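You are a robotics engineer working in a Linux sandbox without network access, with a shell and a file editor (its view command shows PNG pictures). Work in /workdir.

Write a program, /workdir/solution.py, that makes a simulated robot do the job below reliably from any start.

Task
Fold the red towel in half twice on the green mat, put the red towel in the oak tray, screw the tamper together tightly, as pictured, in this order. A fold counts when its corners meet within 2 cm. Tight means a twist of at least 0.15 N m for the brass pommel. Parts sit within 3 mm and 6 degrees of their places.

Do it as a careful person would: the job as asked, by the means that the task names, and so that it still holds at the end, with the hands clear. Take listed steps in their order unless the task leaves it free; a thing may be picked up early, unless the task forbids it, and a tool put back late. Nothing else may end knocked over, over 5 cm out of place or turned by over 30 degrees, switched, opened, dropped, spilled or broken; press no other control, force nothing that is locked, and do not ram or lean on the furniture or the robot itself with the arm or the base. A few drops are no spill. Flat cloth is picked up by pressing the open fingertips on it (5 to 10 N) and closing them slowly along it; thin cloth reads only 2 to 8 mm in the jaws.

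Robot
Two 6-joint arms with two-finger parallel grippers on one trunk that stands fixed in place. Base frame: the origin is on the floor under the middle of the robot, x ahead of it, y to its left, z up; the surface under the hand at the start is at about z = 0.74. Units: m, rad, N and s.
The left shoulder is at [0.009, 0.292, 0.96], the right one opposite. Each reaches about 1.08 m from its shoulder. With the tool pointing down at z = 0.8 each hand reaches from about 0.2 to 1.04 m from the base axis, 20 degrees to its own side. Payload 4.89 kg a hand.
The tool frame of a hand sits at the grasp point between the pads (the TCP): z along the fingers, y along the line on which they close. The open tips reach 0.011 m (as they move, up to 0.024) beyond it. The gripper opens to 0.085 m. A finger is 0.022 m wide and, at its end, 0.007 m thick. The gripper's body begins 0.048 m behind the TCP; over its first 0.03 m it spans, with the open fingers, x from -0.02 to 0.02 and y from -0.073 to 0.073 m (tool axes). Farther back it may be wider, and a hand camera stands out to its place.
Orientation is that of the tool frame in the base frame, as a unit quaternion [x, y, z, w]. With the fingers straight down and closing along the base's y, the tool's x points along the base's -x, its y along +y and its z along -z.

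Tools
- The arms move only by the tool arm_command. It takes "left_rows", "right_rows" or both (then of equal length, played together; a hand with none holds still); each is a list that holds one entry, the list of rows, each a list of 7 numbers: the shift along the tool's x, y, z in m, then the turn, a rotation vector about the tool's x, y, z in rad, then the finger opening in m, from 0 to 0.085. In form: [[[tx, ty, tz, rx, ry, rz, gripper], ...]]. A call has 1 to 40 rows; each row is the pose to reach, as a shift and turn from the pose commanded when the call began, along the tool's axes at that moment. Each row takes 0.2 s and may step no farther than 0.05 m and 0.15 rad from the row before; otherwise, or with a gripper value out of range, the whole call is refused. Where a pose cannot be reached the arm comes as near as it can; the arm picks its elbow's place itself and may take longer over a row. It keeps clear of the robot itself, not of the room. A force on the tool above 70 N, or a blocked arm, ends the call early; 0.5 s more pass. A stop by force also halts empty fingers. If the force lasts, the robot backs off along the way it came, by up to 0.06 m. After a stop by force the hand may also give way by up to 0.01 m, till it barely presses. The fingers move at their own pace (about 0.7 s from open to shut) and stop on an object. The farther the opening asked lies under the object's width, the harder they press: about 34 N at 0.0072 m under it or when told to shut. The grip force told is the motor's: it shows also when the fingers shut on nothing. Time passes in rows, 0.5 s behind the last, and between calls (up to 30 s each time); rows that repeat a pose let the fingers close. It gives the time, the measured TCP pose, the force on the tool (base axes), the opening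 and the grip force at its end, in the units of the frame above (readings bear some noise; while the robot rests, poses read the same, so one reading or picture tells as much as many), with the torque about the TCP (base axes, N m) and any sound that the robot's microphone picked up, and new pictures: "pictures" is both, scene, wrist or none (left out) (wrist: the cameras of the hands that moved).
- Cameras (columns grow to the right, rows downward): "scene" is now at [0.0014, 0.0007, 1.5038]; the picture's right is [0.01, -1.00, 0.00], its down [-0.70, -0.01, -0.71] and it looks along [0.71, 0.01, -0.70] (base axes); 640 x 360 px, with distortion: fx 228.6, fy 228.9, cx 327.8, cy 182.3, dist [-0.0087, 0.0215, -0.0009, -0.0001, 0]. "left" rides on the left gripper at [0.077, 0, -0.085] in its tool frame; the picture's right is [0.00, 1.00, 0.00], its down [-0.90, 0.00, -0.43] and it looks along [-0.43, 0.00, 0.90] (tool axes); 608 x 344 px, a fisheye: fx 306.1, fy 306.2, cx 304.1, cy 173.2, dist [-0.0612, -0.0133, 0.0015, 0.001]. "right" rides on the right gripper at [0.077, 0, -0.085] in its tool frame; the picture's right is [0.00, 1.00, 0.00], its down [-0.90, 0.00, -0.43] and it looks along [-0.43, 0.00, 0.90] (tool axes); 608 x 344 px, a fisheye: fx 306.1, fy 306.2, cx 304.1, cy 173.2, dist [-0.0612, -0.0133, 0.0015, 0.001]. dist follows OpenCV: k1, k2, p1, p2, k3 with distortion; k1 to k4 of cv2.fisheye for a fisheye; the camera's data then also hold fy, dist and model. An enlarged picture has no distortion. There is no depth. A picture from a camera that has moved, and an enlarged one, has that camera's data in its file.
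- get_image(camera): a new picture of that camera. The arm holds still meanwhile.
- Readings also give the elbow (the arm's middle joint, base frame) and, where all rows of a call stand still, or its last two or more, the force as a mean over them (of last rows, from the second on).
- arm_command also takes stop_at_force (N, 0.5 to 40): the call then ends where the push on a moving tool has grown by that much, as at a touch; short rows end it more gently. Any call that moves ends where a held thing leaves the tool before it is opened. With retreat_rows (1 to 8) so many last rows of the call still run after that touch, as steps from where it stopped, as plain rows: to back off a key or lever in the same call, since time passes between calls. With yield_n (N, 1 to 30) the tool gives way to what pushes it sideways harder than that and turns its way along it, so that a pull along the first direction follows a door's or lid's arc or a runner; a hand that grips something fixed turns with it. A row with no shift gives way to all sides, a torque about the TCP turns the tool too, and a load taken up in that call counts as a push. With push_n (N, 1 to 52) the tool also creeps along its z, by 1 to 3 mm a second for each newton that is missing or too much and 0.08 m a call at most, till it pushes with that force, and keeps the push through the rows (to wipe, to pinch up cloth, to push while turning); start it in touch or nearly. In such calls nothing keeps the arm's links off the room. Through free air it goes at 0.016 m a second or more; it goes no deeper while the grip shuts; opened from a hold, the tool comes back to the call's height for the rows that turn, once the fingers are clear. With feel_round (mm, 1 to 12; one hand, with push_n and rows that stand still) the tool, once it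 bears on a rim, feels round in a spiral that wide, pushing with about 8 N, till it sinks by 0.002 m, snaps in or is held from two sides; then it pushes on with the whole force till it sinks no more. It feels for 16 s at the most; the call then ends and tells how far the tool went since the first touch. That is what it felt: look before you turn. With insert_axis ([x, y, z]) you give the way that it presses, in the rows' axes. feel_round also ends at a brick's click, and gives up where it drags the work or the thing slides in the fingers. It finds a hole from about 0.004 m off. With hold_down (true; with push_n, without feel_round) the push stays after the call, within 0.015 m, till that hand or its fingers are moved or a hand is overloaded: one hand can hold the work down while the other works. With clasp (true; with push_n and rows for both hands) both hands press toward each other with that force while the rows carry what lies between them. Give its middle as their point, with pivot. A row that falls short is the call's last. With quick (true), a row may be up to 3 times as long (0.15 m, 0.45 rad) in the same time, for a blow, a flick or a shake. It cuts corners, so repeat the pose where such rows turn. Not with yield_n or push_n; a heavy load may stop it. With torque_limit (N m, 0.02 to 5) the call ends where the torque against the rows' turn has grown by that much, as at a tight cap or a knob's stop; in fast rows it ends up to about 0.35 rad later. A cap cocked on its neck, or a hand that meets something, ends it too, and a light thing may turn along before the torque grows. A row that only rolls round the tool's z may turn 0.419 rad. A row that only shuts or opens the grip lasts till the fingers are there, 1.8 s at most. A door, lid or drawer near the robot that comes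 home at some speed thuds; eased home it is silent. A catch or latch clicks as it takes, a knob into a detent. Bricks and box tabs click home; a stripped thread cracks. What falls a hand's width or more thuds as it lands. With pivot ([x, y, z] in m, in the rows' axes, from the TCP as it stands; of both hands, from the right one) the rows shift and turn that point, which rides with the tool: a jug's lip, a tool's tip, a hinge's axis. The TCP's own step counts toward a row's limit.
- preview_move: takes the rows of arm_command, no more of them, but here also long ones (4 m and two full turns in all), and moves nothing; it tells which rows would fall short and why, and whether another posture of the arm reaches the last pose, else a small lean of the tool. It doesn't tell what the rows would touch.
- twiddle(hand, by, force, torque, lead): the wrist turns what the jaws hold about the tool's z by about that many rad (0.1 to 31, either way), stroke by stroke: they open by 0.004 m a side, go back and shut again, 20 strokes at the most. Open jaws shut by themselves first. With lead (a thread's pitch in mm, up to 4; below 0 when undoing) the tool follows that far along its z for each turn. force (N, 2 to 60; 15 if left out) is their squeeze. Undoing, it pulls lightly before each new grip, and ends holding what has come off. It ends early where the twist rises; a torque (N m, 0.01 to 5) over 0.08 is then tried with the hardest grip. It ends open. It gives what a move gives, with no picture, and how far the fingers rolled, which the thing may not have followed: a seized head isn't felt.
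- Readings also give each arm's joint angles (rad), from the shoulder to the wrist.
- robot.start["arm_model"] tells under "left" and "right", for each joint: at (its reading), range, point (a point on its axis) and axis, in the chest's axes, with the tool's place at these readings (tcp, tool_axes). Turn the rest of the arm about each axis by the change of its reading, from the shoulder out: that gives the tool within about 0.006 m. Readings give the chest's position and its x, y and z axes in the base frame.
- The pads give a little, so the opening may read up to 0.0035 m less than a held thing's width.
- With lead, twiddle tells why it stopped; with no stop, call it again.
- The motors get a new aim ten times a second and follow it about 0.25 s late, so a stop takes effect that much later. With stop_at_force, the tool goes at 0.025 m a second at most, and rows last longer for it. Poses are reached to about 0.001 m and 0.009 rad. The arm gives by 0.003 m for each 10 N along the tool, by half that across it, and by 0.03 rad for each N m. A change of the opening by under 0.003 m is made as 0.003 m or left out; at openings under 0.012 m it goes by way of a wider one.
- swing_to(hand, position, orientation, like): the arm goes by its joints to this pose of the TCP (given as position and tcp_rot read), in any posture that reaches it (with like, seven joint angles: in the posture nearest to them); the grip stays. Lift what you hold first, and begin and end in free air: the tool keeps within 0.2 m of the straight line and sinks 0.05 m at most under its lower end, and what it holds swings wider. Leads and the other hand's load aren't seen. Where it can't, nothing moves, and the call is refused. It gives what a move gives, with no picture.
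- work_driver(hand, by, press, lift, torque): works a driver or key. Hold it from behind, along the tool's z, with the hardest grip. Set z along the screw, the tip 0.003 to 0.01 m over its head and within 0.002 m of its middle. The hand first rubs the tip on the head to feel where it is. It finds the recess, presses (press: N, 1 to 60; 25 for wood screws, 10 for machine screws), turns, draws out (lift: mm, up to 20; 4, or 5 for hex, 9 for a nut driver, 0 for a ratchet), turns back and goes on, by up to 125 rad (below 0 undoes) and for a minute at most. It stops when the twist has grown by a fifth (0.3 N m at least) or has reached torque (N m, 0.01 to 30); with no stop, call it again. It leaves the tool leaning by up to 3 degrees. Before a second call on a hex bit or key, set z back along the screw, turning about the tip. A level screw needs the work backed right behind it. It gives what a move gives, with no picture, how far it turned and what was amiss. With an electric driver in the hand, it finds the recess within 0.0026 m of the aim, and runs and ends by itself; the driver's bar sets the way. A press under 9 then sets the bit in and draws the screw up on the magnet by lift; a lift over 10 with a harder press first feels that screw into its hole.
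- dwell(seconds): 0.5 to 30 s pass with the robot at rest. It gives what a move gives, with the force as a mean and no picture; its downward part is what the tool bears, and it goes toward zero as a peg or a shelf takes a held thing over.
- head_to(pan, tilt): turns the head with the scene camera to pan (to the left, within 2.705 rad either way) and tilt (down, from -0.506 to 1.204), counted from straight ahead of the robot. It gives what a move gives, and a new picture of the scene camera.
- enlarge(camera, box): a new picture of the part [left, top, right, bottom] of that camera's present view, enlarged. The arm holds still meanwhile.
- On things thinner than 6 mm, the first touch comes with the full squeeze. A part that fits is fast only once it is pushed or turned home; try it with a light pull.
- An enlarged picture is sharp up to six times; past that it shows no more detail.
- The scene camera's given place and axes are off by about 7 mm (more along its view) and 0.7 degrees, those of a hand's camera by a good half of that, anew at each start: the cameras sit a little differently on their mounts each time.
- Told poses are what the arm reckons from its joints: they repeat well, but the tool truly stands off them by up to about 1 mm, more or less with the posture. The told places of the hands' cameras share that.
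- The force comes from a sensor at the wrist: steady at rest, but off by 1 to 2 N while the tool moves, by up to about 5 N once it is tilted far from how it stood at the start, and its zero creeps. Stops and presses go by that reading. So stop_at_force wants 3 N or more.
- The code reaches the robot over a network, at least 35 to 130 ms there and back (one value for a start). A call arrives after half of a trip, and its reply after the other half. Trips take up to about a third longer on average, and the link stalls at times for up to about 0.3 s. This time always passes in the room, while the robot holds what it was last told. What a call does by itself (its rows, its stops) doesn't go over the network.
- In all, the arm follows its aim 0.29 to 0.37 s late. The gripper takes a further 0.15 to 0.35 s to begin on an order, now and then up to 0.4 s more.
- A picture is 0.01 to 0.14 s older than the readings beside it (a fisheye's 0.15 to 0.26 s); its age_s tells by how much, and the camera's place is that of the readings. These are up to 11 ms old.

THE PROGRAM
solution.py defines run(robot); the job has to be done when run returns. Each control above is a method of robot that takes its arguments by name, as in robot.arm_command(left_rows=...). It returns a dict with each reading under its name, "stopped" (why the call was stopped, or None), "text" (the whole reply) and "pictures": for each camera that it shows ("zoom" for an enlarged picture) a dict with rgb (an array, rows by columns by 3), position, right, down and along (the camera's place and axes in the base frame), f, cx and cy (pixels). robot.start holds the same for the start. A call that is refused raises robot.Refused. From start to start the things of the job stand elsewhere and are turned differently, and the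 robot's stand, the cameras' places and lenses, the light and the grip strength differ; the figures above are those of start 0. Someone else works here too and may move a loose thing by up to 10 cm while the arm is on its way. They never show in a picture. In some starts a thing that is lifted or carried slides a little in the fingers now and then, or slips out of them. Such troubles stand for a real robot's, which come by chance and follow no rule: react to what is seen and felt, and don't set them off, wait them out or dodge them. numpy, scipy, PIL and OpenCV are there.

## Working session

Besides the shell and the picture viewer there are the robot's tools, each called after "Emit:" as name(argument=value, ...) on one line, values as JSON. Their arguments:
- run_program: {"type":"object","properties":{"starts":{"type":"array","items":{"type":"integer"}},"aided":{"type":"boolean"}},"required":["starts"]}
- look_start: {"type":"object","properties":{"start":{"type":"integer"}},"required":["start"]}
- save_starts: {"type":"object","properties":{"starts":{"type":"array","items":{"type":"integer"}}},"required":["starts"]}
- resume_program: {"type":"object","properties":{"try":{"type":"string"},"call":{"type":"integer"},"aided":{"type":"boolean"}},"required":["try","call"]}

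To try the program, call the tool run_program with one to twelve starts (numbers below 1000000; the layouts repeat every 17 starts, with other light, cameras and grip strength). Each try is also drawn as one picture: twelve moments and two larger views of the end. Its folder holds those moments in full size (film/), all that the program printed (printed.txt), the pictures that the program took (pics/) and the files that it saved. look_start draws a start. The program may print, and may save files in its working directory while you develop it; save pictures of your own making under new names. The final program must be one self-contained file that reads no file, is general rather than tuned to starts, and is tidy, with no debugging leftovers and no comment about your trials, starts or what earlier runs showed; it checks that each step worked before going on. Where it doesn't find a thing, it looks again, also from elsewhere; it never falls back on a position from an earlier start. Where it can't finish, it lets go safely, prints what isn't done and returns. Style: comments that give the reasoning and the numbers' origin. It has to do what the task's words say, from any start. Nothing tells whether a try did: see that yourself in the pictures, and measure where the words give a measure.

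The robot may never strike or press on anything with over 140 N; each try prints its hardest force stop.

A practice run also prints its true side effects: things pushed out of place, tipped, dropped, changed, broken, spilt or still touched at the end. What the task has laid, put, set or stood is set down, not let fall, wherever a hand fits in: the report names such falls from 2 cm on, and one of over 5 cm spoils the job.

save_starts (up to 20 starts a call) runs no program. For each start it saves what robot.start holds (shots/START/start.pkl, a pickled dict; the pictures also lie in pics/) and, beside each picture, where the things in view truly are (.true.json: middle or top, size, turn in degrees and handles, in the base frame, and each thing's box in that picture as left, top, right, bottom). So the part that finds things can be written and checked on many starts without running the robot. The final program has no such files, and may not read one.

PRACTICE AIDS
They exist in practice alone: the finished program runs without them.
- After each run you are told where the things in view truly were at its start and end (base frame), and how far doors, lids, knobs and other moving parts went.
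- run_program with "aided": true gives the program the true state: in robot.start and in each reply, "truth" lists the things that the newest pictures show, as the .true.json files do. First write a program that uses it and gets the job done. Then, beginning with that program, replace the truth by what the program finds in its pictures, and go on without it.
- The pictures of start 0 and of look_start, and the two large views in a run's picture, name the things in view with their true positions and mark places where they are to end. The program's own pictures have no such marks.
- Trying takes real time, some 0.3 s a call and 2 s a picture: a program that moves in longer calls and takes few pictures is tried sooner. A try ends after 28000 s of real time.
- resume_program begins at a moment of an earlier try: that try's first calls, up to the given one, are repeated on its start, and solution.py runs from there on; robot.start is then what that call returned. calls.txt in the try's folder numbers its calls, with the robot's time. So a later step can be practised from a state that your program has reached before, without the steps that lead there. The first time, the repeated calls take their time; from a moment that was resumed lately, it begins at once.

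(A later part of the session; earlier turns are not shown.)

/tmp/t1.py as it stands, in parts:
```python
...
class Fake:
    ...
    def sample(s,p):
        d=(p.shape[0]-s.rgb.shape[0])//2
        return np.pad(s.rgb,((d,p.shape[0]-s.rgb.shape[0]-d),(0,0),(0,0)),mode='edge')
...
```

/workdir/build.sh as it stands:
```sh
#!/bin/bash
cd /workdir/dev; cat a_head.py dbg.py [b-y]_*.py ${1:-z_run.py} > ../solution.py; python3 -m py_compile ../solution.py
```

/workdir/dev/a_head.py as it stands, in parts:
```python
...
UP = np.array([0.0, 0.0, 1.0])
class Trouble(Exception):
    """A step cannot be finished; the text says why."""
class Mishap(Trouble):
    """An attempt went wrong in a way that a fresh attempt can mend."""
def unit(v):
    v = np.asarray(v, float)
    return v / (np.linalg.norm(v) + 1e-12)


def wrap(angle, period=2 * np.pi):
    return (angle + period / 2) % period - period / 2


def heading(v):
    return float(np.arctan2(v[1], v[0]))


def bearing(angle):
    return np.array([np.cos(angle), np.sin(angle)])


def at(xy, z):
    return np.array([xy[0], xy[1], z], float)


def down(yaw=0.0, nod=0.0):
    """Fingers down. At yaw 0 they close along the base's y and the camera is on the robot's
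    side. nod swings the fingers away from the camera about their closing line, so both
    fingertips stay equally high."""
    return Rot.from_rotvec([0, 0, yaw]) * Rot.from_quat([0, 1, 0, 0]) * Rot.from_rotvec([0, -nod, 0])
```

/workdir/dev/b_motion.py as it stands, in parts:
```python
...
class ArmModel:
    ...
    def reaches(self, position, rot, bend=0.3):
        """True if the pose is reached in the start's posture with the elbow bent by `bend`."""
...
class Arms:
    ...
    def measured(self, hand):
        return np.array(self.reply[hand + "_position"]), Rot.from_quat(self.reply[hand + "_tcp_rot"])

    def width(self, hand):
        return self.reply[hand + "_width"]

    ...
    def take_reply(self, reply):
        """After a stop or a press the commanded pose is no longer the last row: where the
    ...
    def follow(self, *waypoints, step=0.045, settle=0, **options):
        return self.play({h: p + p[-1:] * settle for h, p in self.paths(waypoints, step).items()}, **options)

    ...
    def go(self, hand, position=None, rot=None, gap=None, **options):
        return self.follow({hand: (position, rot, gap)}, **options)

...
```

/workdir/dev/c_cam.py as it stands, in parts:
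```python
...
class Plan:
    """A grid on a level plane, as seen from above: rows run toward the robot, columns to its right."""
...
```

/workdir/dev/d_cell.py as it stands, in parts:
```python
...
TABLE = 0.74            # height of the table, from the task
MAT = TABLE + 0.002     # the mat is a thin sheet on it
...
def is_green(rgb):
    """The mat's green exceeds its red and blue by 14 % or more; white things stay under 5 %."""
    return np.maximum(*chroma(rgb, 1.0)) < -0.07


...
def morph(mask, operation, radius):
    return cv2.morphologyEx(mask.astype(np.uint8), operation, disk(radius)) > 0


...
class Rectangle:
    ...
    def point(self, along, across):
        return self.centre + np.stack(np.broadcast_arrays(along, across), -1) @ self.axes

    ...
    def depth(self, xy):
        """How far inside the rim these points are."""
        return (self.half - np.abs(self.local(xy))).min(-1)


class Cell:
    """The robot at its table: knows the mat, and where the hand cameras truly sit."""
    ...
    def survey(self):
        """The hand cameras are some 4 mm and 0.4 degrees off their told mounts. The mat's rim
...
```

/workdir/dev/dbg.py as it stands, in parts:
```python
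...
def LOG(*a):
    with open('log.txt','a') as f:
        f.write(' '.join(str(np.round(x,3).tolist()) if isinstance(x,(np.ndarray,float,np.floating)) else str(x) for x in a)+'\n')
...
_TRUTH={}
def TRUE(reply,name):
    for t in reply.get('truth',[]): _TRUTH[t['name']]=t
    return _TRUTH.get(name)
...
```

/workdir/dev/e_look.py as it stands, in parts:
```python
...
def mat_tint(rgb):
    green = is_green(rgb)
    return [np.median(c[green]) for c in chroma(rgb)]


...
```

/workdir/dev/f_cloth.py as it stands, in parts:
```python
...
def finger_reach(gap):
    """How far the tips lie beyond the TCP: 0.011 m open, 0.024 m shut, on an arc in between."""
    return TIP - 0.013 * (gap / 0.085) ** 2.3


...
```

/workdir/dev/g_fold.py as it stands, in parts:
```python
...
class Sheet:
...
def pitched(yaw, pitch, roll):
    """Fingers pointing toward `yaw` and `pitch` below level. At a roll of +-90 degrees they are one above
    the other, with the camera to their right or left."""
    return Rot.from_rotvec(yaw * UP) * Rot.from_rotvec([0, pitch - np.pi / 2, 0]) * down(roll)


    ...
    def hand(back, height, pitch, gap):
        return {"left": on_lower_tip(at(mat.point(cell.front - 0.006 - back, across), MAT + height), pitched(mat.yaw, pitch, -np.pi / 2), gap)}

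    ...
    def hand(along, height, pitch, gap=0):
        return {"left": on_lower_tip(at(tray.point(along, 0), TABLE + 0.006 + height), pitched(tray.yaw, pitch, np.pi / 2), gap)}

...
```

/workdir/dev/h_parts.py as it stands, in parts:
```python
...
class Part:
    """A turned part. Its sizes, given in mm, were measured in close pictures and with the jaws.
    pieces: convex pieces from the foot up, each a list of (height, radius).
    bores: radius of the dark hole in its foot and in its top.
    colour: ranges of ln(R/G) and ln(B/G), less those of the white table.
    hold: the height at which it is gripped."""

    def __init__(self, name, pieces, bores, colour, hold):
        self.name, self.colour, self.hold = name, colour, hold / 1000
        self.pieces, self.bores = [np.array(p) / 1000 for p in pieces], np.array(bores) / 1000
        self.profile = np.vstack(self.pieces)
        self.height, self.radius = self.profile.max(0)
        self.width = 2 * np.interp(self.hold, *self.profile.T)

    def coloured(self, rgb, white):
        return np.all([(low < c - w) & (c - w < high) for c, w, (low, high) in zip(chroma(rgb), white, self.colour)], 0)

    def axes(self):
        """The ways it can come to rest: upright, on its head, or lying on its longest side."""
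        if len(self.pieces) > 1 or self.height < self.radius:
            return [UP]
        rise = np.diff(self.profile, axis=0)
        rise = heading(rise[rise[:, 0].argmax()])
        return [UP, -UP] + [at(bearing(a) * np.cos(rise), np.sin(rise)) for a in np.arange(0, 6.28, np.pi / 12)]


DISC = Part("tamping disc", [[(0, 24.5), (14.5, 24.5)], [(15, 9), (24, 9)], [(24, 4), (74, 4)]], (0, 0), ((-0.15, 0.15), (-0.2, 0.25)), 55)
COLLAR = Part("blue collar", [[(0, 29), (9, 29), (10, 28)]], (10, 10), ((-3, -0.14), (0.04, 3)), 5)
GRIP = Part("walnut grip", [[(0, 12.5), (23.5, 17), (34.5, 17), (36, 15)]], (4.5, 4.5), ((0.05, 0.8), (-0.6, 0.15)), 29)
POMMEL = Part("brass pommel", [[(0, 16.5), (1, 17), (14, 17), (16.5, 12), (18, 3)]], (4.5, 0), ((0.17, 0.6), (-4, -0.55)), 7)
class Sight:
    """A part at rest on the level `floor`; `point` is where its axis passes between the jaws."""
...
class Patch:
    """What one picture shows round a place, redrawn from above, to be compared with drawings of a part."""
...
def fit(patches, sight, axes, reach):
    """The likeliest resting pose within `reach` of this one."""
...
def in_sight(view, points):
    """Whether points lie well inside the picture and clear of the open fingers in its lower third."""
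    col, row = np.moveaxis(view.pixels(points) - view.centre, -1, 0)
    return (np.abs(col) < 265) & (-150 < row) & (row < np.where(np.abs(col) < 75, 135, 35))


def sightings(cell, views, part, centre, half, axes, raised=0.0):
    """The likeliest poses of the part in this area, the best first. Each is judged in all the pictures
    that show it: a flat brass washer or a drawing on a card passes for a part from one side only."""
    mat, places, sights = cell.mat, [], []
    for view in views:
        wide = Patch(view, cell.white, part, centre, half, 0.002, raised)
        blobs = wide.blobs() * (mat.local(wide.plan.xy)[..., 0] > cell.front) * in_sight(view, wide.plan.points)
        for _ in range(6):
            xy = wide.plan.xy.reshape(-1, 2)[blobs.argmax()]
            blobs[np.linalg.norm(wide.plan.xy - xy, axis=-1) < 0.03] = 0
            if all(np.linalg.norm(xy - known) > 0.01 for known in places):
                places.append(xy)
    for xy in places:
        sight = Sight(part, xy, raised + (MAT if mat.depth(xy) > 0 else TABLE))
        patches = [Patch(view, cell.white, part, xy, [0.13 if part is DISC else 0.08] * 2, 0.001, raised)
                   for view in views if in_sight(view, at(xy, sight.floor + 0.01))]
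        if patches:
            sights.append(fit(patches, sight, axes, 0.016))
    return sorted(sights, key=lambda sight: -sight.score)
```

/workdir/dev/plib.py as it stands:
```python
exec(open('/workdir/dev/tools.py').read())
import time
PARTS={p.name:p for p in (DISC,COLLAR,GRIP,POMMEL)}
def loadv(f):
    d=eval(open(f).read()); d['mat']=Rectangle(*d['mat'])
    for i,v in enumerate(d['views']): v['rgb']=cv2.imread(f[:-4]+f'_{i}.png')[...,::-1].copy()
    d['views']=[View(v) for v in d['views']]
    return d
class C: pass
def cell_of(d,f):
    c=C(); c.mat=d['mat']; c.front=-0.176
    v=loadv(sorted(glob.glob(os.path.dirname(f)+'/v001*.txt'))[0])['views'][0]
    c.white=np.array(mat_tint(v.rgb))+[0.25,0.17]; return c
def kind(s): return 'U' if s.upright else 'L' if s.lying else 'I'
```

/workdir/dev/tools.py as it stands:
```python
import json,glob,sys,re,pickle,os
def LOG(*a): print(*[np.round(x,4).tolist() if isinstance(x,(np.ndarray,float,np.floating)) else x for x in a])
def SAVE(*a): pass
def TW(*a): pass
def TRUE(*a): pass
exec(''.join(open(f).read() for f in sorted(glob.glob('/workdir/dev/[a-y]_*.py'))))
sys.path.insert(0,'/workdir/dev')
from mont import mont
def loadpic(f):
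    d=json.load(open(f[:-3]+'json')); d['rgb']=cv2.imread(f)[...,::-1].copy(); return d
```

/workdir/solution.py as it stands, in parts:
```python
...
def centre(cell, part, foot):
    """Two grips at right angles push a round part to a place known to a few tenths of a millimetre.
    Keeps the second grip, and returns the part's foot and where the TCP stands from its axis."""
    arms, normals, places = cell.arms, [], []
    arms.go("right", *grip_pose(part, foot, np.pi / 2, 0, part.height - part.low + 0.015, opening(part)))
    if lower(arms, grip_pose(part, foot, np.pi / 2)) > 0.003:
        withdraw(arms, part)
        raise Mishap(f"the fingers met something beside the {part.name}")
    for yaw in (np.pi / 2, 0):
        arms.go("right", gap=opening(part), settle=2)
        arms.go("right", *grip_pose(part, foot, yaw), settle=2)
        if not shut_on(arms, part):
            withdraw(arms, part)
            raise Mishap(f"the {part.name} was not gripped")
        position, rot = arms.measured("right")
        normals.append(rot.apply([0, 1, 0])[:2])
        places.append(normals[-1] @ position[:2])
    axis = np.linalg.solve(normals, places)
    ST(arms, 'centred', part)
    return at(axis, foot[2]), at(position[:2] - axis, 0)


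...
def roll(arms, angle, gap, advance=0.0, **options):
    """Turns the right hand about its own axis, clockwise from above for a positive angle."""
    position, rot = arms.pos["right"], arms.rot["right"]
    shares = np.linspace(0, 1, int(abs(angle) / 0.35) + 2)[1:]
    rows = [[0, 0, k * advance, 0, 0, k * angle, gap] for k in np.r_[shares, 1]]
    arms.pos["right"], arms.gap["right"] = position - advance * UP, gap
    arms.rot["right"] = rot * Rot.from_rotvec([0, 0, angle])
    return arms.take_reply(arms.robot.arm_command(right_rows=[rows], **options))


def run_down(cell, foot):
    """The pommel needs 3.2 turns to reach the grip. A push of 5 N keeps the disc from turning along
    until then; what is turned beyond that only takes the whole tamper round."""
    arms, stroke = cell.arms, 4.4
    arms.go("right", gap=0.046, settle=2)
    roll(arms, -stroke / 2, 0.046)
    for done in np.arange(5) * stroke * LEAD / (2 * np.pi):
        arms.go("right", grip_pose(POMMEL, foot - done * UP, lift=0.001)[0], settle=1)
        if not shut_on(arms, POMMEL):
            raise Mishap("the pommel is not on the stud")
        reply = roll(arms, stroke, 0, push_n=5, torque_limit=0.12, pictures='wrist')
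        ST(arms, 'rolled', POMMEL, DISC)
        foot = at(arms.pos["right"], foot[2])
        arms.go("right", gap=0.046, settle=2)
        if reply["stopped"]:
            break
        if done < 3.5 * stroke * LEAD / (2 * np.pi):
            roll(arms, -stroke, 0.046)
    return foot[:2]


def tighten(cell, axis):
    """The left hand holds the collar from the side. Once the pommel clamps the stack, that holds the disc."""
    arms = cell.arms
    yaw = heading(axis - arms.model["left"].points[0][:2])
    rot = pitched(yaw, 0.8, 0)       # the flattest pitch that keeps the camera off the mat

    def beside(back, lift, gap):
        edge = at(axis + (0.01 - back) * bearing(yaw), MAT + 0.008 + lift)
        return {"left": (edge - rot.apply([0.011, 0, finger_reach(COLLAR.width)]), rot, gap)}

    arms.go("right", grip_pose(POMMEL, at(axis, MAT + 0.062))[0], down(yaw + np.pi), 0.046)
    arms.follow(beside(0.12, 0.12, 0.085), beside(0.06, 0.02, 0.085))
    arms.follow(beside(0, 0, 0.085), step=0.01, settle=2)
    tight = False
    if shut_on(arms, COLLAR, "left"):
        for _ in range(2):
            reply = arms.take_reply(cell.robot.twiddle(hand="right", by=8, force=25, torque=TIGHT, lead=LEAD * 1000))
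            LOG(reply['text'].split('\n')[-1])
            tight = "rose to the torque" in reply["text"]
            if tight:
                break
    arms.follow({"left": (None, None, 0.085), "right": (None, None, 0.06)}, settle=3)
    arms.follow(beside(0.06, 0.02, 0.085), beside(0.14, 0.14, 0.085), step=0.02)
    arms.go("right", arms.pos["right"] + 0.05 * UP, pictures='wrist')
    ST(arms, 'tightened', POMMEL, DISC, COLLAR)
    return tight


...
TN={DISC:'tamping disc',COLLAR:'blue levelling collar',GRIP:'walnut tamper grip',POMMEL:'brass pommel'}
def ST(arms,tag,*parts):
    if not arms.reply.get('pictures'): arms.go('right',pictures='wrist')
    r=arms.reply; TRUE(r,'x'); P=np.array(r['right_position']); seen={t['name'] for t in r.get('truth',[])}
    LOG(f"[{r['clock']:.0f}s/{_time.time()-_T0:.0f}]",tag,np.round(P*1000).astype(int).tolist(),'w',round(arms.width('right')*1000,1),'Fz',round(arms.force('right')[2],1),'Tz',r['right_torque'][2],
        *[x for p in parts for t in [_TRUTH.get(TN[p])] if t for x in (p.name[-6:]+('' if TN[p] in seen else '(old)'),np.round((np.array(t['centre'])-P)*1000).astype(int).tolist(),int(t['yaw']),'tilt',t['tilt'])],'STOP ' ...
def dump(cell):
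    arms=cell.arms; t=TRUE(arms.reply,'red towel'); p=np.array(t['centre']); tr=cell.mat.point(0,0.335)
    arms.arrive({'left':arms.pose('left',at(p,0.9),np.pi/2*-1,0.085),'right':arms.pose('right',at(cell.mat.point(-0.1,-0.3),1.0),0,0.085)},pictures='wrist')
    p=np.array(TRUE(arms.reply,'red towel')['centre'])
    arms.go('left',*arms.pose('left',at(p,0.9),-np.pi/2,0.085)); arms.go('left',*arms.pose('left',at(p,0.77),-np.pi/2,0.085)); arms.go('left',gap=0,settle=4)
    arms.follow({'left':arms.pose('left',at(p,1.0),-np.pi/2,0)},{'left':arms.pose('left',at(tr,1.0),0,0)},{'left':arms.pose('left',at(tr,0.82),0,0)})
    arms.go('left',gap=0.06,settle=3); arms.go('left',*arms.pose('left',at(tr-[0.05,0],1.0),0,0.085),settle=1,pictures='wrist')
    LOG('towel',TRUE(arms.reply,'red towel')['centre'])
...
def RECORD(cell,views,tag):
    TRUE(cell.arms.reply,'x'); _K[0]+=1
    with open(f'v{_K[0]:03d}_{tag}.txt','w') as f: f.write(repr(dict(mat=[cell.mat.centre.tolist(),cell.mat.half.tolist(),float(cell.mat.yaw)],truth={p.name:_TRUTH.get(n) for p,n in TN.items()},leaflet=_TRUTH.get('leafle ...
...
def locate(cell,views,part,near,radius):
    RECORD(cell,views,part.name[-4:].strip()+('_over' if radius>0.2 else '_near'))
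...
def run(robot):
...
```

```bash
cd /workdir/dev; cp i_tamper.py old/i_tamper_v1.py; python3 - <<'EOF'
s=open('h_parts.py').read()
s=s.replace("def sightings(cell, views, part, centre, half, axes, raised=0.0):","def sightings(cell, views, part, centre, half, axes, raised=0.0, count=6):")
s=s.replace("for _ in range(6):\n            xy = wide","for _ in range(count):\n            xy = wide")
open('h_parts.py','w').write(s)
EOF
cat > i_tamper.py <<'EOF'


# ---------------------------------------------------------------------------- handling the parts

def grip_pose(sight, yaw=0.0, nod=0.0, lift=0.0, gap=None):
    """Puts the part between the pads, 5 mm from their ends, with the fingers at least 2 mm above its floor.
    A nodding finger reaches lowest with one edge, so that side of the pads takes an upright part; one that
    is to be turned over is taken with the other side, which will be the low one afterwards."""
    rot, reach = down(yaw, nod), finger_reach(sight.part.width)
    side = np.clip(0.03 * nod, -0.007, 0.007) if sight.upright else -0.007 * nod
    position = sight.point - rot.apply([side, 0, reach - 0.005])
    lowest = position[2] + rot.apply([[-0.011, 0, reach], [0.011, 0, reach]])[:, 2].min()
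    return position + (max(0, sight.floor + 0.002 - lowest) + lift) * UP, rot, gap


def opening(part):
    """Leaves 9 mm a side, three times the cameras' error."""
    return np.clip(part.width + 0.018, 0.036, 0.085)


def shut_on(arms, parts, hand="right"):
    """Shuts the jaws and tells whether they hold one of these parts. The pads give by up to 3.5 mm;
    a part on its head is met where it is narrower still."""
    arms.go(hand, gap=0, settle=4)
    return any(-0.006 < arms.width(hand) - part.width < 0.002 for part in parts)


def lower(arms, pose, tries=3):
    """Goes gently toward the pose until something is touched, and tells how far short of it that was.
    The force reading is noisy in motion, so a touch counts once it repeats."""
    height = np.inf
    for _ in range(tries):
        stopped = arms.go("right", *pose, step=0.004, stop_at_force=4)["stopped"]
        before, height = height, arms.measured("right")[0][2]
        if not stopped or before - height < 0.003:
            break
    return height - pose[0][2]


def withdraw(arms, gap):
    """Lets go, and rises till the fingertips would pass over the stud."""
    arms.go("right", gap=gap, settle=2)
    arms.go("right", at(arms.pos["right"], max(MAT + 0.125, arms.pos["right"][2])))


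def haul(arms, part, *poses):
    """Carries a part through these poses, and checks that it is still in the fingers."""
    for _ in range(2):
        reply = arms.follow(*[{"right": pose} for pose in poses], step=0.03, settle=1)
        if reply["stopped"]:
            arms.go("right", settle=2)
        if arms.width("right") < 0.6 * part.width:
            raise Mishap(f"the {part.name} slipped out of the fingers")
        if not reply["stopped"]:
            break


def roll(arms, angle, gap, **options):
    """Turns the right hand about its own axis, clockwise from above for a positive angle."""
    shares = np.linspace(0, 1, int(abs(angle) / 0.35) + 2)[1:]
    arms.gap["right"], arms.rot["right"] = gap, arms.rot["right"] * Rot.from_rotvec([0, 0, angle])
    rows = [[0, 0, 0, 0, 0, k * angle, gap] for k in np.r_[shares, 1]]
    return arms.take_reply(arms.robot.arm_command(right_rows=[rows], **options))


def face(arms, yaw):
    """Turns the hand to this yaw by way of yaw 0, the middle of the wrist's range."""
    now = heading(-arms.rot["right"].apply([1, 0, 0]))
    if abs(wrap(yaw) - now) > 2.6:
        arms.go("right", rot=Rot.from_rotvec(-now * UP) * arms.rot["right"])


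# ---------------------------------------------------------------------------- assembling the tamper

PARTS = (DISC, COLLAR, GRIP, POMMEL)            # from the bottom up, as the card pictures them
LEVELS = np.array([0.015, 0.025, 0.061, 0.080])    # the stack's shoulder with one to four of them
LEAD = 0.00125      # the stud is an M8
TIGHT = 0.25        # N m: the 0.15 asked for, with room for the torque reading's noise of 0.03


class Tamper:
    """Builds the tamper on the emptied mat with the right hand. After any mishap it finds the stack
    anew and feels how far it has got, so nothing rests on what an attempt was meant to do."""

    def __init__(self, cell):
        self.cell, self.arms, self.model = cell, cell.arms, cell.arms.model["right"]
        self.axis = None        # where the stud stands
        self.count = 0          # parts in the stack
        self.last = {}          # where each part that has been handled was last known to be
        self.views = []
        self.mishaps = 0

    def build(self):
        sure = False
        while self.mishaps < 14:
            try:
                if not sure:
                    self.stand_stack()
                sure, self.count = True, self.feel_stack()
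                if self.count == len(PARTS):
                    return self.screw_down()
                self.put_on(PARTS[self.count])
            except Mishap as mishap:
                print(f"{mishap}; trying again")
                LOG('MISHAP', mishap)
                withdraw(self.arms, min(self.arms.width("right") + 0.02, 0.085))
                sure, self.mishaps = False, self.mishaps + 1
        raise Trouble("too many attempts went wrong")

    # -- finding

    def overview(self, shift):
        """Four pictures that show the mat and the table to its right, nearly all of it twice."""
        cell, arms, self.views = self.cell, self.arms, []
        arms.go("right", at(arms.pos["right"], max(arms.pos["right"][2], MAT + 0.16)), gap=0.085)
        face(arms, 0)
        for along, across, height in ((-0.08, -0.06, 0.28), (0.1, -0.16, 0.3), (0.05, -0.34, 0.3), (-0.11, -0.3, 0.26)):
            pose = arms.pose("right", at(cell.mat.point(along, across) + shift, TABLE + height), 0, 0.085)
            self.views.append(cell.view("right", arms.go("right", *pose, settle=1, pictures="wrist")["pictures"]["right"]))
        cell.white = np.add(mat_tint(self.views[0].rgb), [0.25, 0.17])      # the mat's own tint, taken off

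    def stance(self, sight):
        """The yaw and nod for a grip: jaws across a lying part and clear of the stack, and as upright as
        the reach allows. The yaw changes with each mishap, in case a finger met a neighbour."""
        ahead = heading(sight.point[:2] - self.model.points[0][:2])
        wish = ahead + (0, 0.8, -0.8, 1.5)[self.mishaps % 4]
        yaws = heading(sight.axis) + np.array([0, np.pi]) if sight.lying else ahead + np.arange(-1.6, 1.61, 0.2)
        to_stack = self.axis - sight.point[:2] if self.axis is not None else np.ones(2)
        crowded = 0.03 < np.linalg.norm(to_stack) < 0.11
        choices = [(abs(wrap(yaw - wish)) + 4 * abs(nod) + 8 * crowded * abs(np.sin(yaw - heading(to_stack))), yaw, nod)
                   for yaw in yaws for nod in np.arange(-0.6, 0.61, 0.05)]
        for _, yaw, nod in sorted(choices):
            if all(self.model.reaches(*grip_pose(sight, yaw, nod, lift)[:2]) for lift in (0, 0.1)):
                return yaw, nod
        return None

    def look_closely(self, sight, stance, raised=0.0):
        """Brings the open hand over the part and fits it again there; None if it is not there any more."""
        arms, part = self.arms, sight.part
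        clear = 0.105 if raised else max(part.height + 0.022, 0.055)
        above = grip_pose(sight, *stance, TABLE + clear - sight.point[2], 0.085)
        face(arms, stance[0])
        reply = arms.follow({"right": (at(above[0], max(above[0][2], MAT + 0.125)), *above[1:])}, {"right": above},
                            settle=1, pictures="wrist")
        view = self.cell.view("right", reply["pictures"]["right"])
        patch = Patch(view, self.cell.white, part, sight.point[:2], [0.14] * 2, 0.001, raised)
        seen = fit([patch], sight, part.axes() if part in self.last else [UP], 0.02)
        SEEN(self.cell, [view], 'near', [seen])
        return seen if seen.score > (0.3 if part is DISC or raised else 0.5) else None

    def find(self, *looks):
        """Looks for any of these (part, how far it is raised), from elsewhere each time. A part that has
        been handled may have fallen over, and is likeliest near where it was."""
        mat, wrong = self.cell.mat, []
        for shift in ((0, 0), (0.03, 0.05), (-0.03, -0.06), (0.08, 0), (0, 0.15)):
            self.overview(shift)
            ranked = []
            for part, raised in looks:
                last = self.axis if raised else self.last.get(part)
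                sights = sightings(self.cell, self.views, part, mat.point(0.12, -0.12), [0.31, 0.42],
                                   part.axes() if part in self.last else [UP], raised)
                SEEN(self.cell, self.views, 'over', sights)
                ranked += [(sight.score - (0 if last is None else 0.6 * np.linalg.norm(sight.point[:2] - last)), sight, raised)
                           for sight in sights if all(np.linalg.norm(sight.point[:2] - xy) > 0.02 for xy in wrong)]
            if ranked:
                _, sight, raised = max(ranked, key=lambda entry: entry[0])
                stance = self.stance(sight)
                seen = stance and self.look_closely(sight, stance, raised)
                if seen:
                    return seen
                wrong.append(sight.point[:2])
        raise Trouble(f"the {looks[0][0].name} is not to be found within reach")

    def free_spot(self, wish, sight, probes=((0, 0),)):
        """The bare place on the mat nearest to `wish` where the hand can stand upright and turn; the part's
        own place counts as bare and is preferred. `probes` are offsets that have to be bare as well."""
        mat = self.cell.mat
        plan = Plan(mat.centre, mat.half + 0.02, MAT, 0.004)
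        green = np.any([is_green(view.sample(plan.points)) for view in self.views], 0)
        from_own = np.linalg.norm(plan.xy - sight.point[:2], axis=-1)
        taken = morph(~green & (mat.depth(plan.xy) > 0.006) & (from_own > 0.04), cv2.MORPH_OPEN, 1)
        # The hand's body reaches 0.073 m from its axis.
        room = ndimage.distance_transform_edt(~taken) * plan.res if taken.any() else np.ones(taken.shape)
        room = np.min([ndimage.shift(room, np.array(probe) / plan.res, order=0, mode="nearest") for probe in probes], 0)
        cost = (np.linalg.norm(plan.xy - wish, axis=-1) - 0.06 * (from_own < 0.004) + 10 * np.maximum(0.075 - room, 0)
                + 10 * np.maximum(0.065 - mat.depth(plan.xy), 0)
                + 10 * np.maximum(np.linalg.norm(plan.xy - self.model.points[0][:2], axis=-1) - 0.875, 0))
        return plan.xy.reshape(-1, 2)[cost.argmin()]

    # -- moving

    def grip(self, sight, yaw, nod, parts=None):
        """Goes down round the part from above it and shuts the jaws."""
        arms, parts = self.arms, parts or [sight.part]
        self.last[sight.part] = sight.point[:2]
        gap = max(map(opening, parts))
        arms.go("right", at(grip_pose(sight, yaw, nod)[0], arms.pos["right"][2]), down(yaw, nod), gap, settle=1)
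        if lower(arms, grip_pose(sight, yaw, nod)) > 0.003:
            raise Mishap(f"a finger met something beside the {sight.part.name}")
        if not shut_on(arms, parts):
            raise Mishap(f"the {sight.part.name} was not gripped")
        ST(arms, 'gripped', sight.part)

    def shift(self, sight, goal, rot, lift):
        """Carries the gripped part, round the stack if need be, and sets it down as `goal`."""
        arms, part, start = self.arms, sight.part, self.arms.pos["right"]
        end = goal.point - rot.apply(arms.rot["right"].inv().apply(sight.point - start))
        way = [(start + lift * UP, None, None), (end + lift * UP, rot, None), (end + min(lift, 0.01) * UP, rot, None)]
        if self.axis is not None and part is PARTS[min(self.count, 3)]:
            line = np.linspace(start, end, 21)
            k = np.linalg.norm(line[:, :2] - self.axis, axis=1).argmin()
            if 0 < k < 20 and np.linalg.norm(line[k, :2] - self.axis) < 0.1:
                way.insert(1, (at(self.axis + 0.12 * unit(line[k, :2] - self.axis), line[k, 2] + lift), None, None))
        haul(arms, part, *way)
        self.last[part] = goal.point[:2]
        lower(arms, (end - 0.008 * UP, rot, None), 1)
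        ST(arms, 'set down', part)
        withdraw(arms, opening(part))

    def bring(self, sight, spot, lift):
        """Moves a part to a spot on the mat, as it lies, and looks at it there."""
        part = sight.part
        if np.linalg.norm(spot - sight.point[:2]) < 0.008:
            return sight
        yaw, nod = self.stance(sight)
        self.grip(sight, yaw, nod)
        goal = Sight(part, spot, sight.floor if lift == 0 else MAT, Rot.from_rotvec(-yaw * UP).apply(sight.axis))
        self.shift(sight, goal, down(0, nod), lift)
        return self.look_again(goal)

    def look_again(self, sight):
        seen = self.look_closely(sight, (0, 0), (sight.floor > MAT + 0.01) * LEVELS[0])
        if seen is None:
            raise Mishap(f"the {sight.part.name} is not where it was set down")
        return seen

    def stand_up(self, sight, wish):
        """Turns a fallen part by a quarter: the hand takes it nodding forward and sets it down nodding
        back. That happens across the arm's direction, where both nods are within reach."""
        yaw = heading(wish - self.model.points[0][:2]) - np.pi / 2
        spot = self.free_spot(wish, sight, [-back * bearing(yaw) for back in (0, 0.06, 0.12)])
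        if np.linalg.norm(spot - sight.point[:2]) > 0.008 or (sight.lying and sight.axis[:2] @ bearing(yaw) > -0.95):
            stance = self.stance(sight)
            self.grip(sight, *stance)
            turn = wrap(yaw + np.pi - heading(sight.axis)) if sight.lying else yaw - stance[0]
            goal = Sight(sight.part, spot, MAT, Rot.from_rotvec(turn * UP).apply(sight.axis))
            self.shift(sight, goal, down(stance[0] + turn, stance[1]), 0.03)
            sight = self.look_again(goal)
        if not sight.upright:
            yaw = yaw + wrap(heading(-sight.axis) - yaw, np.pi) if sight.lying else yaw
            tilt = np.arccos(sight.axis[2]) if sight.lying else np.pi / 2
            self.arms.go("right", *grip_pose(sight, yaw, 0.6, 0.06), settle=1)
            self.grip(sight, yaw, 0.6)
            rot = down(yaw, 0.6 - tilt)
            goal = Sight(sight.part, sight.point[:2], MAT, (rot * self.arms.rot["right"].inv()).apply(sight.axis))
            self.shift(sight, goal, rot, 0.025)
            sight = self.look_again(goal)
        return sight

    def centre(self, sight, parts=None):
        """Two grips at right angles push a round part to a place known to a few tenths of a millimetre.
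        Keeps the second grip."""
        arms, parts, places = self.arms, parts or [sight.part], []
        self.grip(sight, np.pi / 2, 0, parts)
        places.append(arms.measured("right")[0][0])
        arms.go("right", gap=max(map(opening, parts)), settle=2)
        arms.go("right", *grip_pose(sight), settle=2)
        if not shut_on(arms, parts):
            raise Mishap(f"the {sight.part.name} was not gripped")
        places.append(arms.measured("right")[0][1])
        ST(arms, 'centred', sight.part)
        return Sight(sight.part, places, sight.floor)

    # -- the stack

    def stand_stack(self):
        """Finds the disc, or the collar on it, brings it to the middle of the mat and centres the stud.
        With the collar on, the stack is drawn along by the collar, since the walnut would come off."""
        looks = [(DISC, 0.0)] * (self.count < 2) + [(COLLAR, LEVELS[0])] * (self.count > 0)
        sight, wish = self.find(*looks), self.cell.mat.point(0.02, 0.04)
        self.axis = None
        sight = self.bring(sight, self.free_spot(wish, sight), 0.048 if sight.part is DISC else 0)
        self.axis = sight.point[:2]
        self.arms.go("right", at(self.axis, MAT + 0.125))
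        self.axis = self.centre(Sight(DISC, self.axis, MAT), [DISC, GRIP]).point[:2]
        withdraw(self.arms, 0.052)

    def shoulder(self):
        """Feels for the stack's top with the fingertips either side of the stud and of the disc's boss."""
        arms, gap = self.arms, 0.022
        tips = at(self.axis, MAT + finger_reach(gap))
        arms.go("right", tips + 0.095 * UP, down(), gap, settle=2)
        height = 0.008 + lower(arms, (tips + 0.008 * UP, None, None))
        ST(arms, f'shoulder {height*1000:.1f}', *PARTS[:self.count + 1])
        withdraw(arms, gap)
        return height

    def feel_stack(self):
        """How many parts the stack has. One that has caught on an edge drops home once it is centred."""
        for _ in range(2):
            height = self.shoulder()
            count = 1 + np.abs(LEVELS - height).argmin()
            if abs(LEVELS[count - 1] - height) < 0.0035:
                return count
            if height < LEVELS[0]:
                break
            part = COLLAR if height < 0.045 else GRIP
            self.centre(Sight(part, self.axis, MAT + height - part.height))
            withdraw(self.arms, opening(part))
        raise Mishap("the stack is not as it should be")

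    def put_on(self, part):
        """Fetches the part to the mat, centres it there and lowers it over the stud. It travels low and
        rises only beside the stack, so that it falls little if it slips."""
        arms, sight = self.arms, self.find((part, 0.0))
        wish = self.axis - 0.13 * bearing(heading(self.axis - self.model.points[0][:2]) + 0.3)
        for _ in range(4):
            sight = sight if sight.upright else self.stand_up(sight, wish)
        if not sight.upright:
            raise Mishap(f"the {part.name} does not stand upright")
        loose = max([other.height for other in PARTS[self.count + 1:]], default=0)
        sight = self.centre(self.bring(sight, self.free_spot(wish, sight), loose + 0.012))
        start = arms.pos["right"]
        onto = at(self.axis, MAT) + arms.measured("right")[0] - at(sight.point, sight.floor)
        beside = onto + 0.075 * at(unit(sight.point[:2] - self.axis), 0)
        over = DISC.height + 0.012
        way = [(start + 0.008 * UP, None, None), (beside + 0.012 * UP, None, None), (beside + over * UP, None, None)]
        self.last[part] = beside[:2]
        haul(arms, part, *way, (onto + over * UP, None, None), (onto + (DISC.height + 0.007) * UP, None, None))
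        miss = at((onto - arms.measured("right")[0])[:2], 0)
        seat = LEVELS[self.count] - part.height + 0.003 * (part is POMMEL)
        short = lower(arms, (onto + miss + (seat - 0.006) * UP, None, None), 1 + (part is not POMMEL)) - 0.006
        ST(arms, f'on: short {short*1000:.1f} miss {np.round(miss*1000,1)}', part, DISC)
        if seat + short > DISC.height - 0.003:
            haul(arms, part, (onto + over * UP, None, None), *way[::-1])
            lower(arms, (start - 0.008 * UP, None, None), 1)
            raise Mishap(f"the {part.name} did not go over the stud")
        withdraw(arms, opening(part))

    # -- the thread

    def pommel_pose(self, foot, yaw):
        return grip_pose(Sight(POMMEL, self.axis, MAT + foot + 0.001), yaw)[:2]

    def screw_down(self):
        """The pommel needs 3.2 turns to come down its 4 mm. A push of 5 N keeps the disc from turning
        along until then; what is turned beyond that only takes the whole tamper round."""
        arms, stroke, gap = self.arms, 4.4, 0.046
        arms.go("right", *self.pommel_pose(0.065, 0), gap)
        roll(arms, -stroke / 2, gap)
        for turned in np.arange(5) * stroke:
            arms.go("right", self.pommel_pose(0.065 - turned * LEAD / (2 * np.pi), 0)[0], settle=1)
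            if not shut_on(arms, [POMMEL]):
                raise Mishap("the pommel is not on the stud")
            reply = roll(arms, stroke, 0, push_n=5, torque_limit=0.12)
            ST(arms, 'rolled', POMMEL, DISC)
            self.axis = arms.pos["right"][:2]
            arms.go("right", gap=gap, settle=2)
            if reply["stopped"] or turned > 3.5 * stroke:
                break
            roll(arms, -stroke, gap)
        if not self.tighten():
            raise Mishap("the pommel did not come tight")
        if self.shoulder() > LEVELS[2] + 0.0195:
            raise Mishap("the pommel is not down on the walnut")

    def tighten(self):
        """The left hand holds the collar from the side. Once the pommel clamps the stack, that holds the disc."""
        arms = self.arms
        yaw = heading(self.axis - arms.model["left"].points[0][:2])
        rot = pitched(yaw, 0.8, 0)       # the flattest pitch that keeps the camera off the mat

        def beside(back, lift):
            edge = at(self.axis + (0.01 - back) * bearing(yaw), MAT + 0.008 + lift)
            return {"left": (edge - rot.apply([0.011, 0, finger_reach(COLLAR.width)]), rot, 0.085)}

        face(arms, yaw + np.pi)
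        arms.go("right", *self.pommel_pose(LEVELS[2], yaw + np.pi))
        arms.follow(beside(0.12, 0.12), beside(0.06, 0.02))
        arms.follow(beside(0, 0), step=0.01, settle=2)
        tight = False
        if shut_on(arms, [COLLAR], "left"):
            for _ in range(3):
                reply = arms.take_reply(self.cell.robot.twiddle(hand="right", by=8, force=25, torque=TIGHT, lead=LEAD * 1000))
                LOG(reply['text'].split('\n')[-1])
                tight = "rose to the torque" in reply["text"]
                if tight:
                    break
        arms.follow({"left": (None, None, 0.085), "right": (None, None, 0.06)}, settle=3)
        arms.follow(beside(0.06, 0.02), beside(0.14, 0.14), step=0.02)
        withdraw(arms, 0.06)
        face(arms, 0)
        ST(arms, 'tightened', POMMEL, DISC, COLLAR)
        return tight
EOF
python3 - <<'EOF'
s=open('exp9_lib.txt').read()
s=s[:s.index('def locate(')]+'''def SEEN(cell,views,tag,sights):
    if not sights: return
    p=sights[0].part; RECORD(cell,views,p.name[-4:].strip()+'_'+tag); t=_TRUTH.get(TN[p])
    LOG('  ',tag,p.name[-6:],*[('U' if s.upright else 'L' if s.lying else 'I')+f"{s.score:.2f} e{np.linalg.norm(s.point[:2]-t['centre'][:2])*1000 if t else -1:.0f}" for s in sights[:3]],'tilt',t and t['tilt'])
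'''
open('t_lib.txt','w').write(s)
open('exp10.txt','w').write(s+'''def run(robot):
    cell=Cell(robot); arms=cell.arms; TRUE(robot.start,'x'); cell.survey(); dump(cell)
    try:
        Tamper(cell).build(); LOG('DONE')
    except Trouble as t: LOG('TROUBLE',t)
''')
EOF
cat x_common.txt exp10.txt > zz.txt; cd ..; ./build.sh zz.txt
```

```text
(no output)
```

Emit:
run_program(starts=[102,114], aided=true)

```text
start 102: the program crashed; ended at 249 s after 127 calls; force stops 0; side effects: none; picture: runs/046_start102/film.png
truly, at the start (base frame, m): red towel middle [0.752, -0.069, 0.759], its own corners [[0.696, -0.089, 0.743], [0.788, -0.161, 0.748], [0.823, -0.126, 0.743], [0.709, 0.045, 0.743]], 23% lying open; towel tray top [0.775, 0.306, 0.746], turned -90.0 degrees; tamping disc middle [0.908, -0.333, 0.777], turned -94.0 degrees; blue levelling collar middle [0.813, -0.302, 0.745], turned 6.0 degrees; walnut tamper grip middle [0.654, -0.443, 0.758], turned -44.0 degrees; brass pommel middle [0.731, -0.312, 0.749], turned -172.0 degrees; new seal middle [0.725, -0.453, 0.745], turned -90.0 degrees; brass crown disc middle [0.705, -0.531, 0.745], turned -90.0 degrees; cracked seal middle [0.81, -0.453, 0.745], turned -90.0 degrees; knurled nut middle [0.705, -0.603, 0.748], turned -90.0 degrees; oak tray middle [0.775, 0.306, 0.754], turned -90.0 degrees
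truly, at the end (base frame, m): red towel middle [0.802, 0.285, 0.775], its own corners [[0.821, 0.266, 0.747], [0.881, 0.277, 0.75], [0.848, 0.344, 0.75], [0.758, 0.305, 0.748]], 20% lying open; green mat top [0.795, -0.045, 0.742], turned -90.0 degrees; towel tray top [0.775, 0.306, 0.746], turned -90.0 degrees; tamping disc middle [0.816, -0.005, 0.779], turned -100.0 degrees; blue levelling collar middle [0.815, -0.005, 0.762], turned -1.0 degrees; walnut tamper grip middle [0.816, -0.005, 0.785], turned -36.0 degrees; brass pommel middle [0.731, -0.312, 0.749], turned -172.0 degrees; brass crown disc middle [0.705, -0.529, 0.745], turned -89.0 degrees; knurled nut middle [0.705, -0.603, 0.748], turned -90.0 degrees; new seal middle [0.725, -0.453, 0.745], turned -90.0 degrees; cracked seal middle [0.81, -0.453, 0.745], turned -90.0 degrees; yellow tray middle [0.77, -0.71, 0.751], turned -90.0 degrees; oak tray middle [0.775, 0.306, 0.754], turned -90.0 degrees; leaflet middle [1.059, -0.62, 0.873], turned -90.0 degrees
the brass pommel was not gripped; trying again
Traceback (most recent call last):
  File "solution.py", line 1647, in run
    Tamper(cell).build(); LOG('DONE')
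    ~~~~~~~~~~~~~~~~~~^^
  File "solution.py", line 1302, in build
    self.stand_stack()
    ~~~~~~~~~~~~~~~~^^
  File "solution.py", line 1483, in stand_stack
    looks = [(DISC, 0.0)] * (self.count < 2) + [(COLLAR, LEVELS[0])] * (self.count > 0)
            ~~~~~~~~~~~~~~^~~~~~~~~~~~~~~~~~
TypeError: can't multiply sequence by non-int of type 'numpy.bool'

start 114: the program crashed; ended at 243 s after 114 calls; force stops 0; side effects: none; picture: runs/046_start114/film.png
truly, at the start (base frame, m): red towel middle [0.784, -0.039, 0.759], its own corners [[0.705, -0.056, 0.747], [0.779, -0.14, 0.748], [0.804, -0.127, 0.743], [0.795, 0.085, 0.743]], 22% lying open; green mat top [0.745, -0.045, 0.742], turned -90.0 degrees; towel tray top [0.725, 0.304, 0.746], turned -92.0 degrees; tamping disc middle [0.622, -0.355, 0.777], turned -159.0 degrees; blue levelling collar middle [1.004, -0.252, 0.745], turned -12.0 degrees; walnut tamper grip middle [0.878, -0.34, 0.758], turned -83.0 degrees; brass pommel middle [0.747, -0.323, 0.749], turned 40.0 degrees; oak tray middle [0.725, 0.304, 0.754], turned -92.0 degrees; new seal middle [0.675, -0.453, 0.745], turned -90.0 degrees; brass crown disc middle [0.655, -0.531, 0.745], turned -90.0 degrees; cracked seal middle [0.76, -0.453, 0.745], turned -90.0 degrees; knurled nut middle [0.655, -0.603, 0.748], turned -90.0 degrees; leaflet middle [1.055, 0.032, 0.873], turned -75.0 degrees
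truly, at the end (base frame, m): red towel middle [0.75, 0.296, 0.77], its own corners [[0.778, 0.259, 0.752], [0.829, 0.314, 0.768], [0.808, 0.338, 0.797], [0.702, 0.287, 0.747]], 19% lying open; green mat top [0.745, -0.045, 0.742], turned -90.0 degrees; towel tray top [0.725, 0.304, 0.746], turned -92.0 degrees; tamping disc middle [0.767, -0.006, 0.779], turned 130.0 degrees; blue levelling collar middle [0.767, -0.006, 0.762], turned -38.0 degrees; walnut tamper grip middle [0.823, -0.279, 0.755], turned -150.0 degrees; brass pommel middle [0.747, -0.323, 0.749], turned 40.0 degrees; cracked seal middle [0.76, -0.453, 0.745], turned -90.0 degrees; oak tray middle [0.725, 0.304, 0.754], turned -92.0 degrees; new seal middle [0.675, -0.453, 0.745], turned -90.0 degrees; brass crown disc middle [0.655, -0.531, 0.745], turned -90.0 degrees; leaflet middle [1.055, 0.032, 0.873], turned -75.0 degrees; leaflet middle [1.009, -0.62, 0.873], turned -90.0 degrees
the tamping disc slipped out of the fingers; trying again
the walnut grip slipped out of the fingers; trying again
Traceback (most recent call last):
  File "solution.py", line 1647, in run
    Tamper(cell).build(); LOG('DONE')
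    ~~~~~~~~~~~~~~~~~~^^
  File "solution.py", line 1302, in build
    self.stand_stack()
    ~~~~~~~~~~~~~~~~^^
  File "solution.py", line 1483, in stand_stack
    looks = [(DISC, 0.0)] * (self.count < 2) + [(COLLAR, LEVELS[0])] * (self.count > 0)
            ~~~~~~~~~~~~~~^~~~~~~~~~~~~~~~~~
TypeError: can't multiply sequence by non-int of type 'numpy.bool'
```

```bash
cd /workdir; cut -c1-190 runs/046_start102/log.txt; echo; cut -c1-190 runs/046_start114/log.txt | tail -32
```

```text
rim [142, 139, 147, 124, 160, 155] [0.181, 0.455, 0.736]
mat [0.795, -0.044] [0.299, 0.429] -0.005 front -0.175 true None
mount [-2.26, 2.835, 6.698, 8.009, -9.19, 2.568] [-2.237, 0.064, 3.465, -4.333, 6.751, 3.027]
towel [0.802, 0.285, 0.775]
   over g disc U0.63 e1 U0.38 e154 U0.38 e154 tilt 0
   near g disc U0.47 e1 tilt 0
[49s/84] gripped [909, -332, 814] w 8.0 Fz 0.2 Tz -0.01 g disc [-1, 0, -37] -94 tilt 0 
[55s/91] set down [816, -6, 816] w 8.0 Fz -2.5 Tz -0.01 g disc [-1, 0, -37] -100 tilt 0 
   near g disc U0.76 e2 tilt 0
[70s/103] gripped [816, -4, 816] w 8.0 Fz -0.4 Tz 0.0 g disc [0, -1, -37] -100 tilt 0 
[79s/110] centred [817, -5, 816] w 8.0 Fz -0.3 Tz 0.0 g disc [-1, 0, -37] -100 tilt 1 
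[90s/119] shoulder 15.6 [816, -5, 781] w 22.0 Fz -0.2 Tz 0.0 g disc [0, 0, -2] -100 tilt 0 
   over collar U0.90 e2 U0.44 e9 U0.41 e9 tilt 0
   near collar U0.90 e1 tilt 0
[112s/139] gripped [812, -301, 761] w 55.5 Fz -0.7 Tz 0.0 collar [0, 0, -16] 7 tilt 0 
[118s/145] set down [724, -98, 763] w 55.5 Fz -0.4 Tz -0.02 collar [0, 0, -16] -2 tilt 0 
   near collar U0.91 e2 tilt 0
[132s/155] gripped [726, -96, 762] w 58.0 Fz 0.1 Tz 0.0 collar [-1, -2, -15] -2 tilt 0 
[139s/161] centred [726, -96, 762] w 55.5 Fz -0.3 Tz -0.03 collar [-1, 1, -15] -1 tilt 0 
[149s/171] on: short -0.1 miss [-0.1 -0.5  0. ] [816, -5, 777] w 55.5 Fz 0.2 Tz -0.01 collar [-1, 0, -15] -1 tilt 0 g disc [0, 0, 2] -100 tilt 0 
[160s/180] shoulder 25.8 [815, -5, 791] w 22.0 Fz 0.7 Tz -0.02 g disc [1, 0, -12] -100 tilt 0 collar [0, 0, -29] -1 tilt 0 
   over t grip U0.90 e1 U0.88 e1 U0.86 e1 tilt 0
   near t grip U0.89 e1 tilt 0
[180s/201] gripped [655, -442, 787] w 32.5 Fz 0.2 Tz -0.02 t grip [-1, 0, -29] -38 tilt 0 
[187s/208] set down [724, -97, 788] w 32.5 Fz -0.7 Tz -0.01 t grip [-2, 0, -28] -36 tilt 0 
   near t grip U0.89 e3 tilt 0
[200s/220] gripped [725, -96, 789] w 34.0 Fz 0.8 Tz 0.0 t grip [0, -1, -29] -36 tilt 0 
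[208s/228] centred [725, -96, 789] w 32.5 Fz -0.0 Tz 0.0 t grip [0, 0, -29] -36 tilt 0 
[217s/238] on: short -0.3 miss [0.5 0.4 0. ] [816, -5, 814] w 32.5 Fz -0.5 Tz -0.01 t grip [0, 0, -28] -36 tilt 0 g disc [0, 0, -34] -100 tilt 0 
[225s/245] shoulder 61.8 [816, -5, 827] w 22.5 Fz 0.2 Tz -0.02 g disc [0, 0, -48] -100 tilt 0 collar [-1, 0, -65] -1 tilt 0 t grip [0, 0, -42] -36 tilt 0 
   over pommel U0.90 e219 U0.86 e2 U0.85 e2 tilt 0
   near pommel U0.80 e219 tilt 0
MISHAP the brass pommel was not gripped

rim [139, 133, 145, 147, 155, 152] [0.177, 0.509, 0.834]
mat [0.745, -0.045] [0.3, 0.43] -0.006 front -0.176 true {'name': 'green mat', 'top': [0.745, -0.045, 0.742], 'size': [0.424, 0.294], 'yaw': -90.0}
mount [0.419, 2.679, 1.696, -0.54, 3.899, 4.745] [-3.0, 5.04, -1.925, 0.843, 1.492, 1.629]
towel [0.75, 0.296, 0.77]
   over g disc U0.61 e3 U0.36 e163 U0.36 e162 tilt 0
   near g disc U0.15 e60 tilt 0
   over g disc U0.49 e2 U0.38 e103 U0.35 e103 tilt 0
   near g disc U0.59 e0 tilt 0
[64s/93] gripped [679, -377, 814] w 7.9 Fz 0.4 Tz 0.02 g disc [0, 0, -37] -156 tilt 0 
MISHAP the tamping disc slipped out of the fingers
   over g disc U0.77 e0 U0.38 e349 U0.38 e349 tilt 0
   near g disc U0.72 e2 tilt 0
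[93s/118] gripped [745, -100, 816] w 7.9 Fz 0.4 Tz 0.01 g disc [0, 0, -37] -160 tilt 1 
[99s/125] set down [767, -6, 816] w 7.9 Fz -2.1 Tz 0.01 g disc [0, 0, -37] 130 tilt 0 
   near g disc U0.69 e0 tilt 0
[115s/137] gripped [767, -6, 816] w 7.9 Fz 0.2 Tz 0.01 g disc [0, 0, -37] 130 tilt 0 
[124s/144] centred [767, -6, 816] w 7.9 Fz 1.0 Tz 0.01 g disc [0, 0, -37] 130 tilt 0 
[136s/152] shoulder 15.3 [767, -7, 781] w 22.3 Fz 0.6 Tz 0.01 g disc [0, 1, -2] 130 tilt 0 
   over collar U0.91 e2 U0.84 e1 U0.62 e6 tilt 0
   near collar U0.88 e1 tilt 0
[162s/172] gripped [1006, -249, 763] w 56.9 Fz 0.9 Tz -0.02 collar [-2, -2, -18] -11 tilt 0 
[168s/179] set down [683, -103, 765] w 56.0 Fz 0.9 Tz -0.03 collar [-5, 0, -18] -40 tilt 0 
   near collar U0.92 e1 tilt 0
[183s/193] gripped [677, -102, 763] w 58.0 Fz 0.1 Tz 0.01 collar [0, -1, -16] -40 tilt 0 
[192s/201] centred [677, -102, 763] w 56.0 Fz 0.5 Tz -0.01 collar [0, 0, -16] -39 tilt 0 
[202s/212] on: short 0.2 miss [ 0.3 -0.2  0. ] [767, -6, 778] w 56.0 Fz 0.8 Tz 0.03 collar [0, 0, -16] -38 tilt 0 g disc [0, 0, 1] 130 tilt 0 
[214s/224] shoulder 25.1 [767, -6, 790] w 22.3 Fz 1.1 Tz 0.02 g disc [0, 0, -11] 130 tilt 0 collar [0, 0, -28] -38 tilt 0 
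   over t grip U0.90 e2 U0.88 e3 U0.65 e4 tilt 0
   near t grip U0.88 e1 tilt 0
[236s/245] gripped [877, -339, 787] w 33.7 Fz 1.0 Tz 0.0 t grip [-1, 0, -29] -84 tilt 0 
MISHAP the walnut grip slipped out of the fingers
```

```bash
cd /workdir/dev; cat > ptest4.py <<'EOF'
exec(open('/workdir/dev/plib.py').read())
rows=[]
for f in sorted(glob.glob('/workdir/runs/046_start102/v*mmel*.txt')):
    d=loadv(f); cell=cell_of(d,f)
    for xy in ([0.705,-0.531],[0.731,-0.312]):
        for v in d['views']:
            if in_sight(v,at(xy,0.75)):
                P=Patch(v,cell.white,POMMEL,xy,[0.04,0.04],0.0005,0); rows.append(v.sample(P.plan.points))
f=sorted(glob.glob('/workdir/runs/044_start114/v*mmel*.txt'))[-1]; d=loadv(f); t=d['truth']['brass pommel']; print(t)
P=Patch(d['views'][0],cell.white,POMMEL,t['centre'][:2],[0.04,0.04],0.0005,0); rows.append(d['views'][0].sample(P.plan.points))
cv2.imwrite('../m.png',np.hstack(rows)[...,::-1])
EOF
python3 ptest4.py
```

```text
{'name': 'brass pommel', 'centre': [0.778, -0.275, 0.749], 'size': [0.034, 0.033, 0.018], 'yaw': -166.0, 'tilt': 180, 'foot_top_z': [0.74, 0.758]}
```

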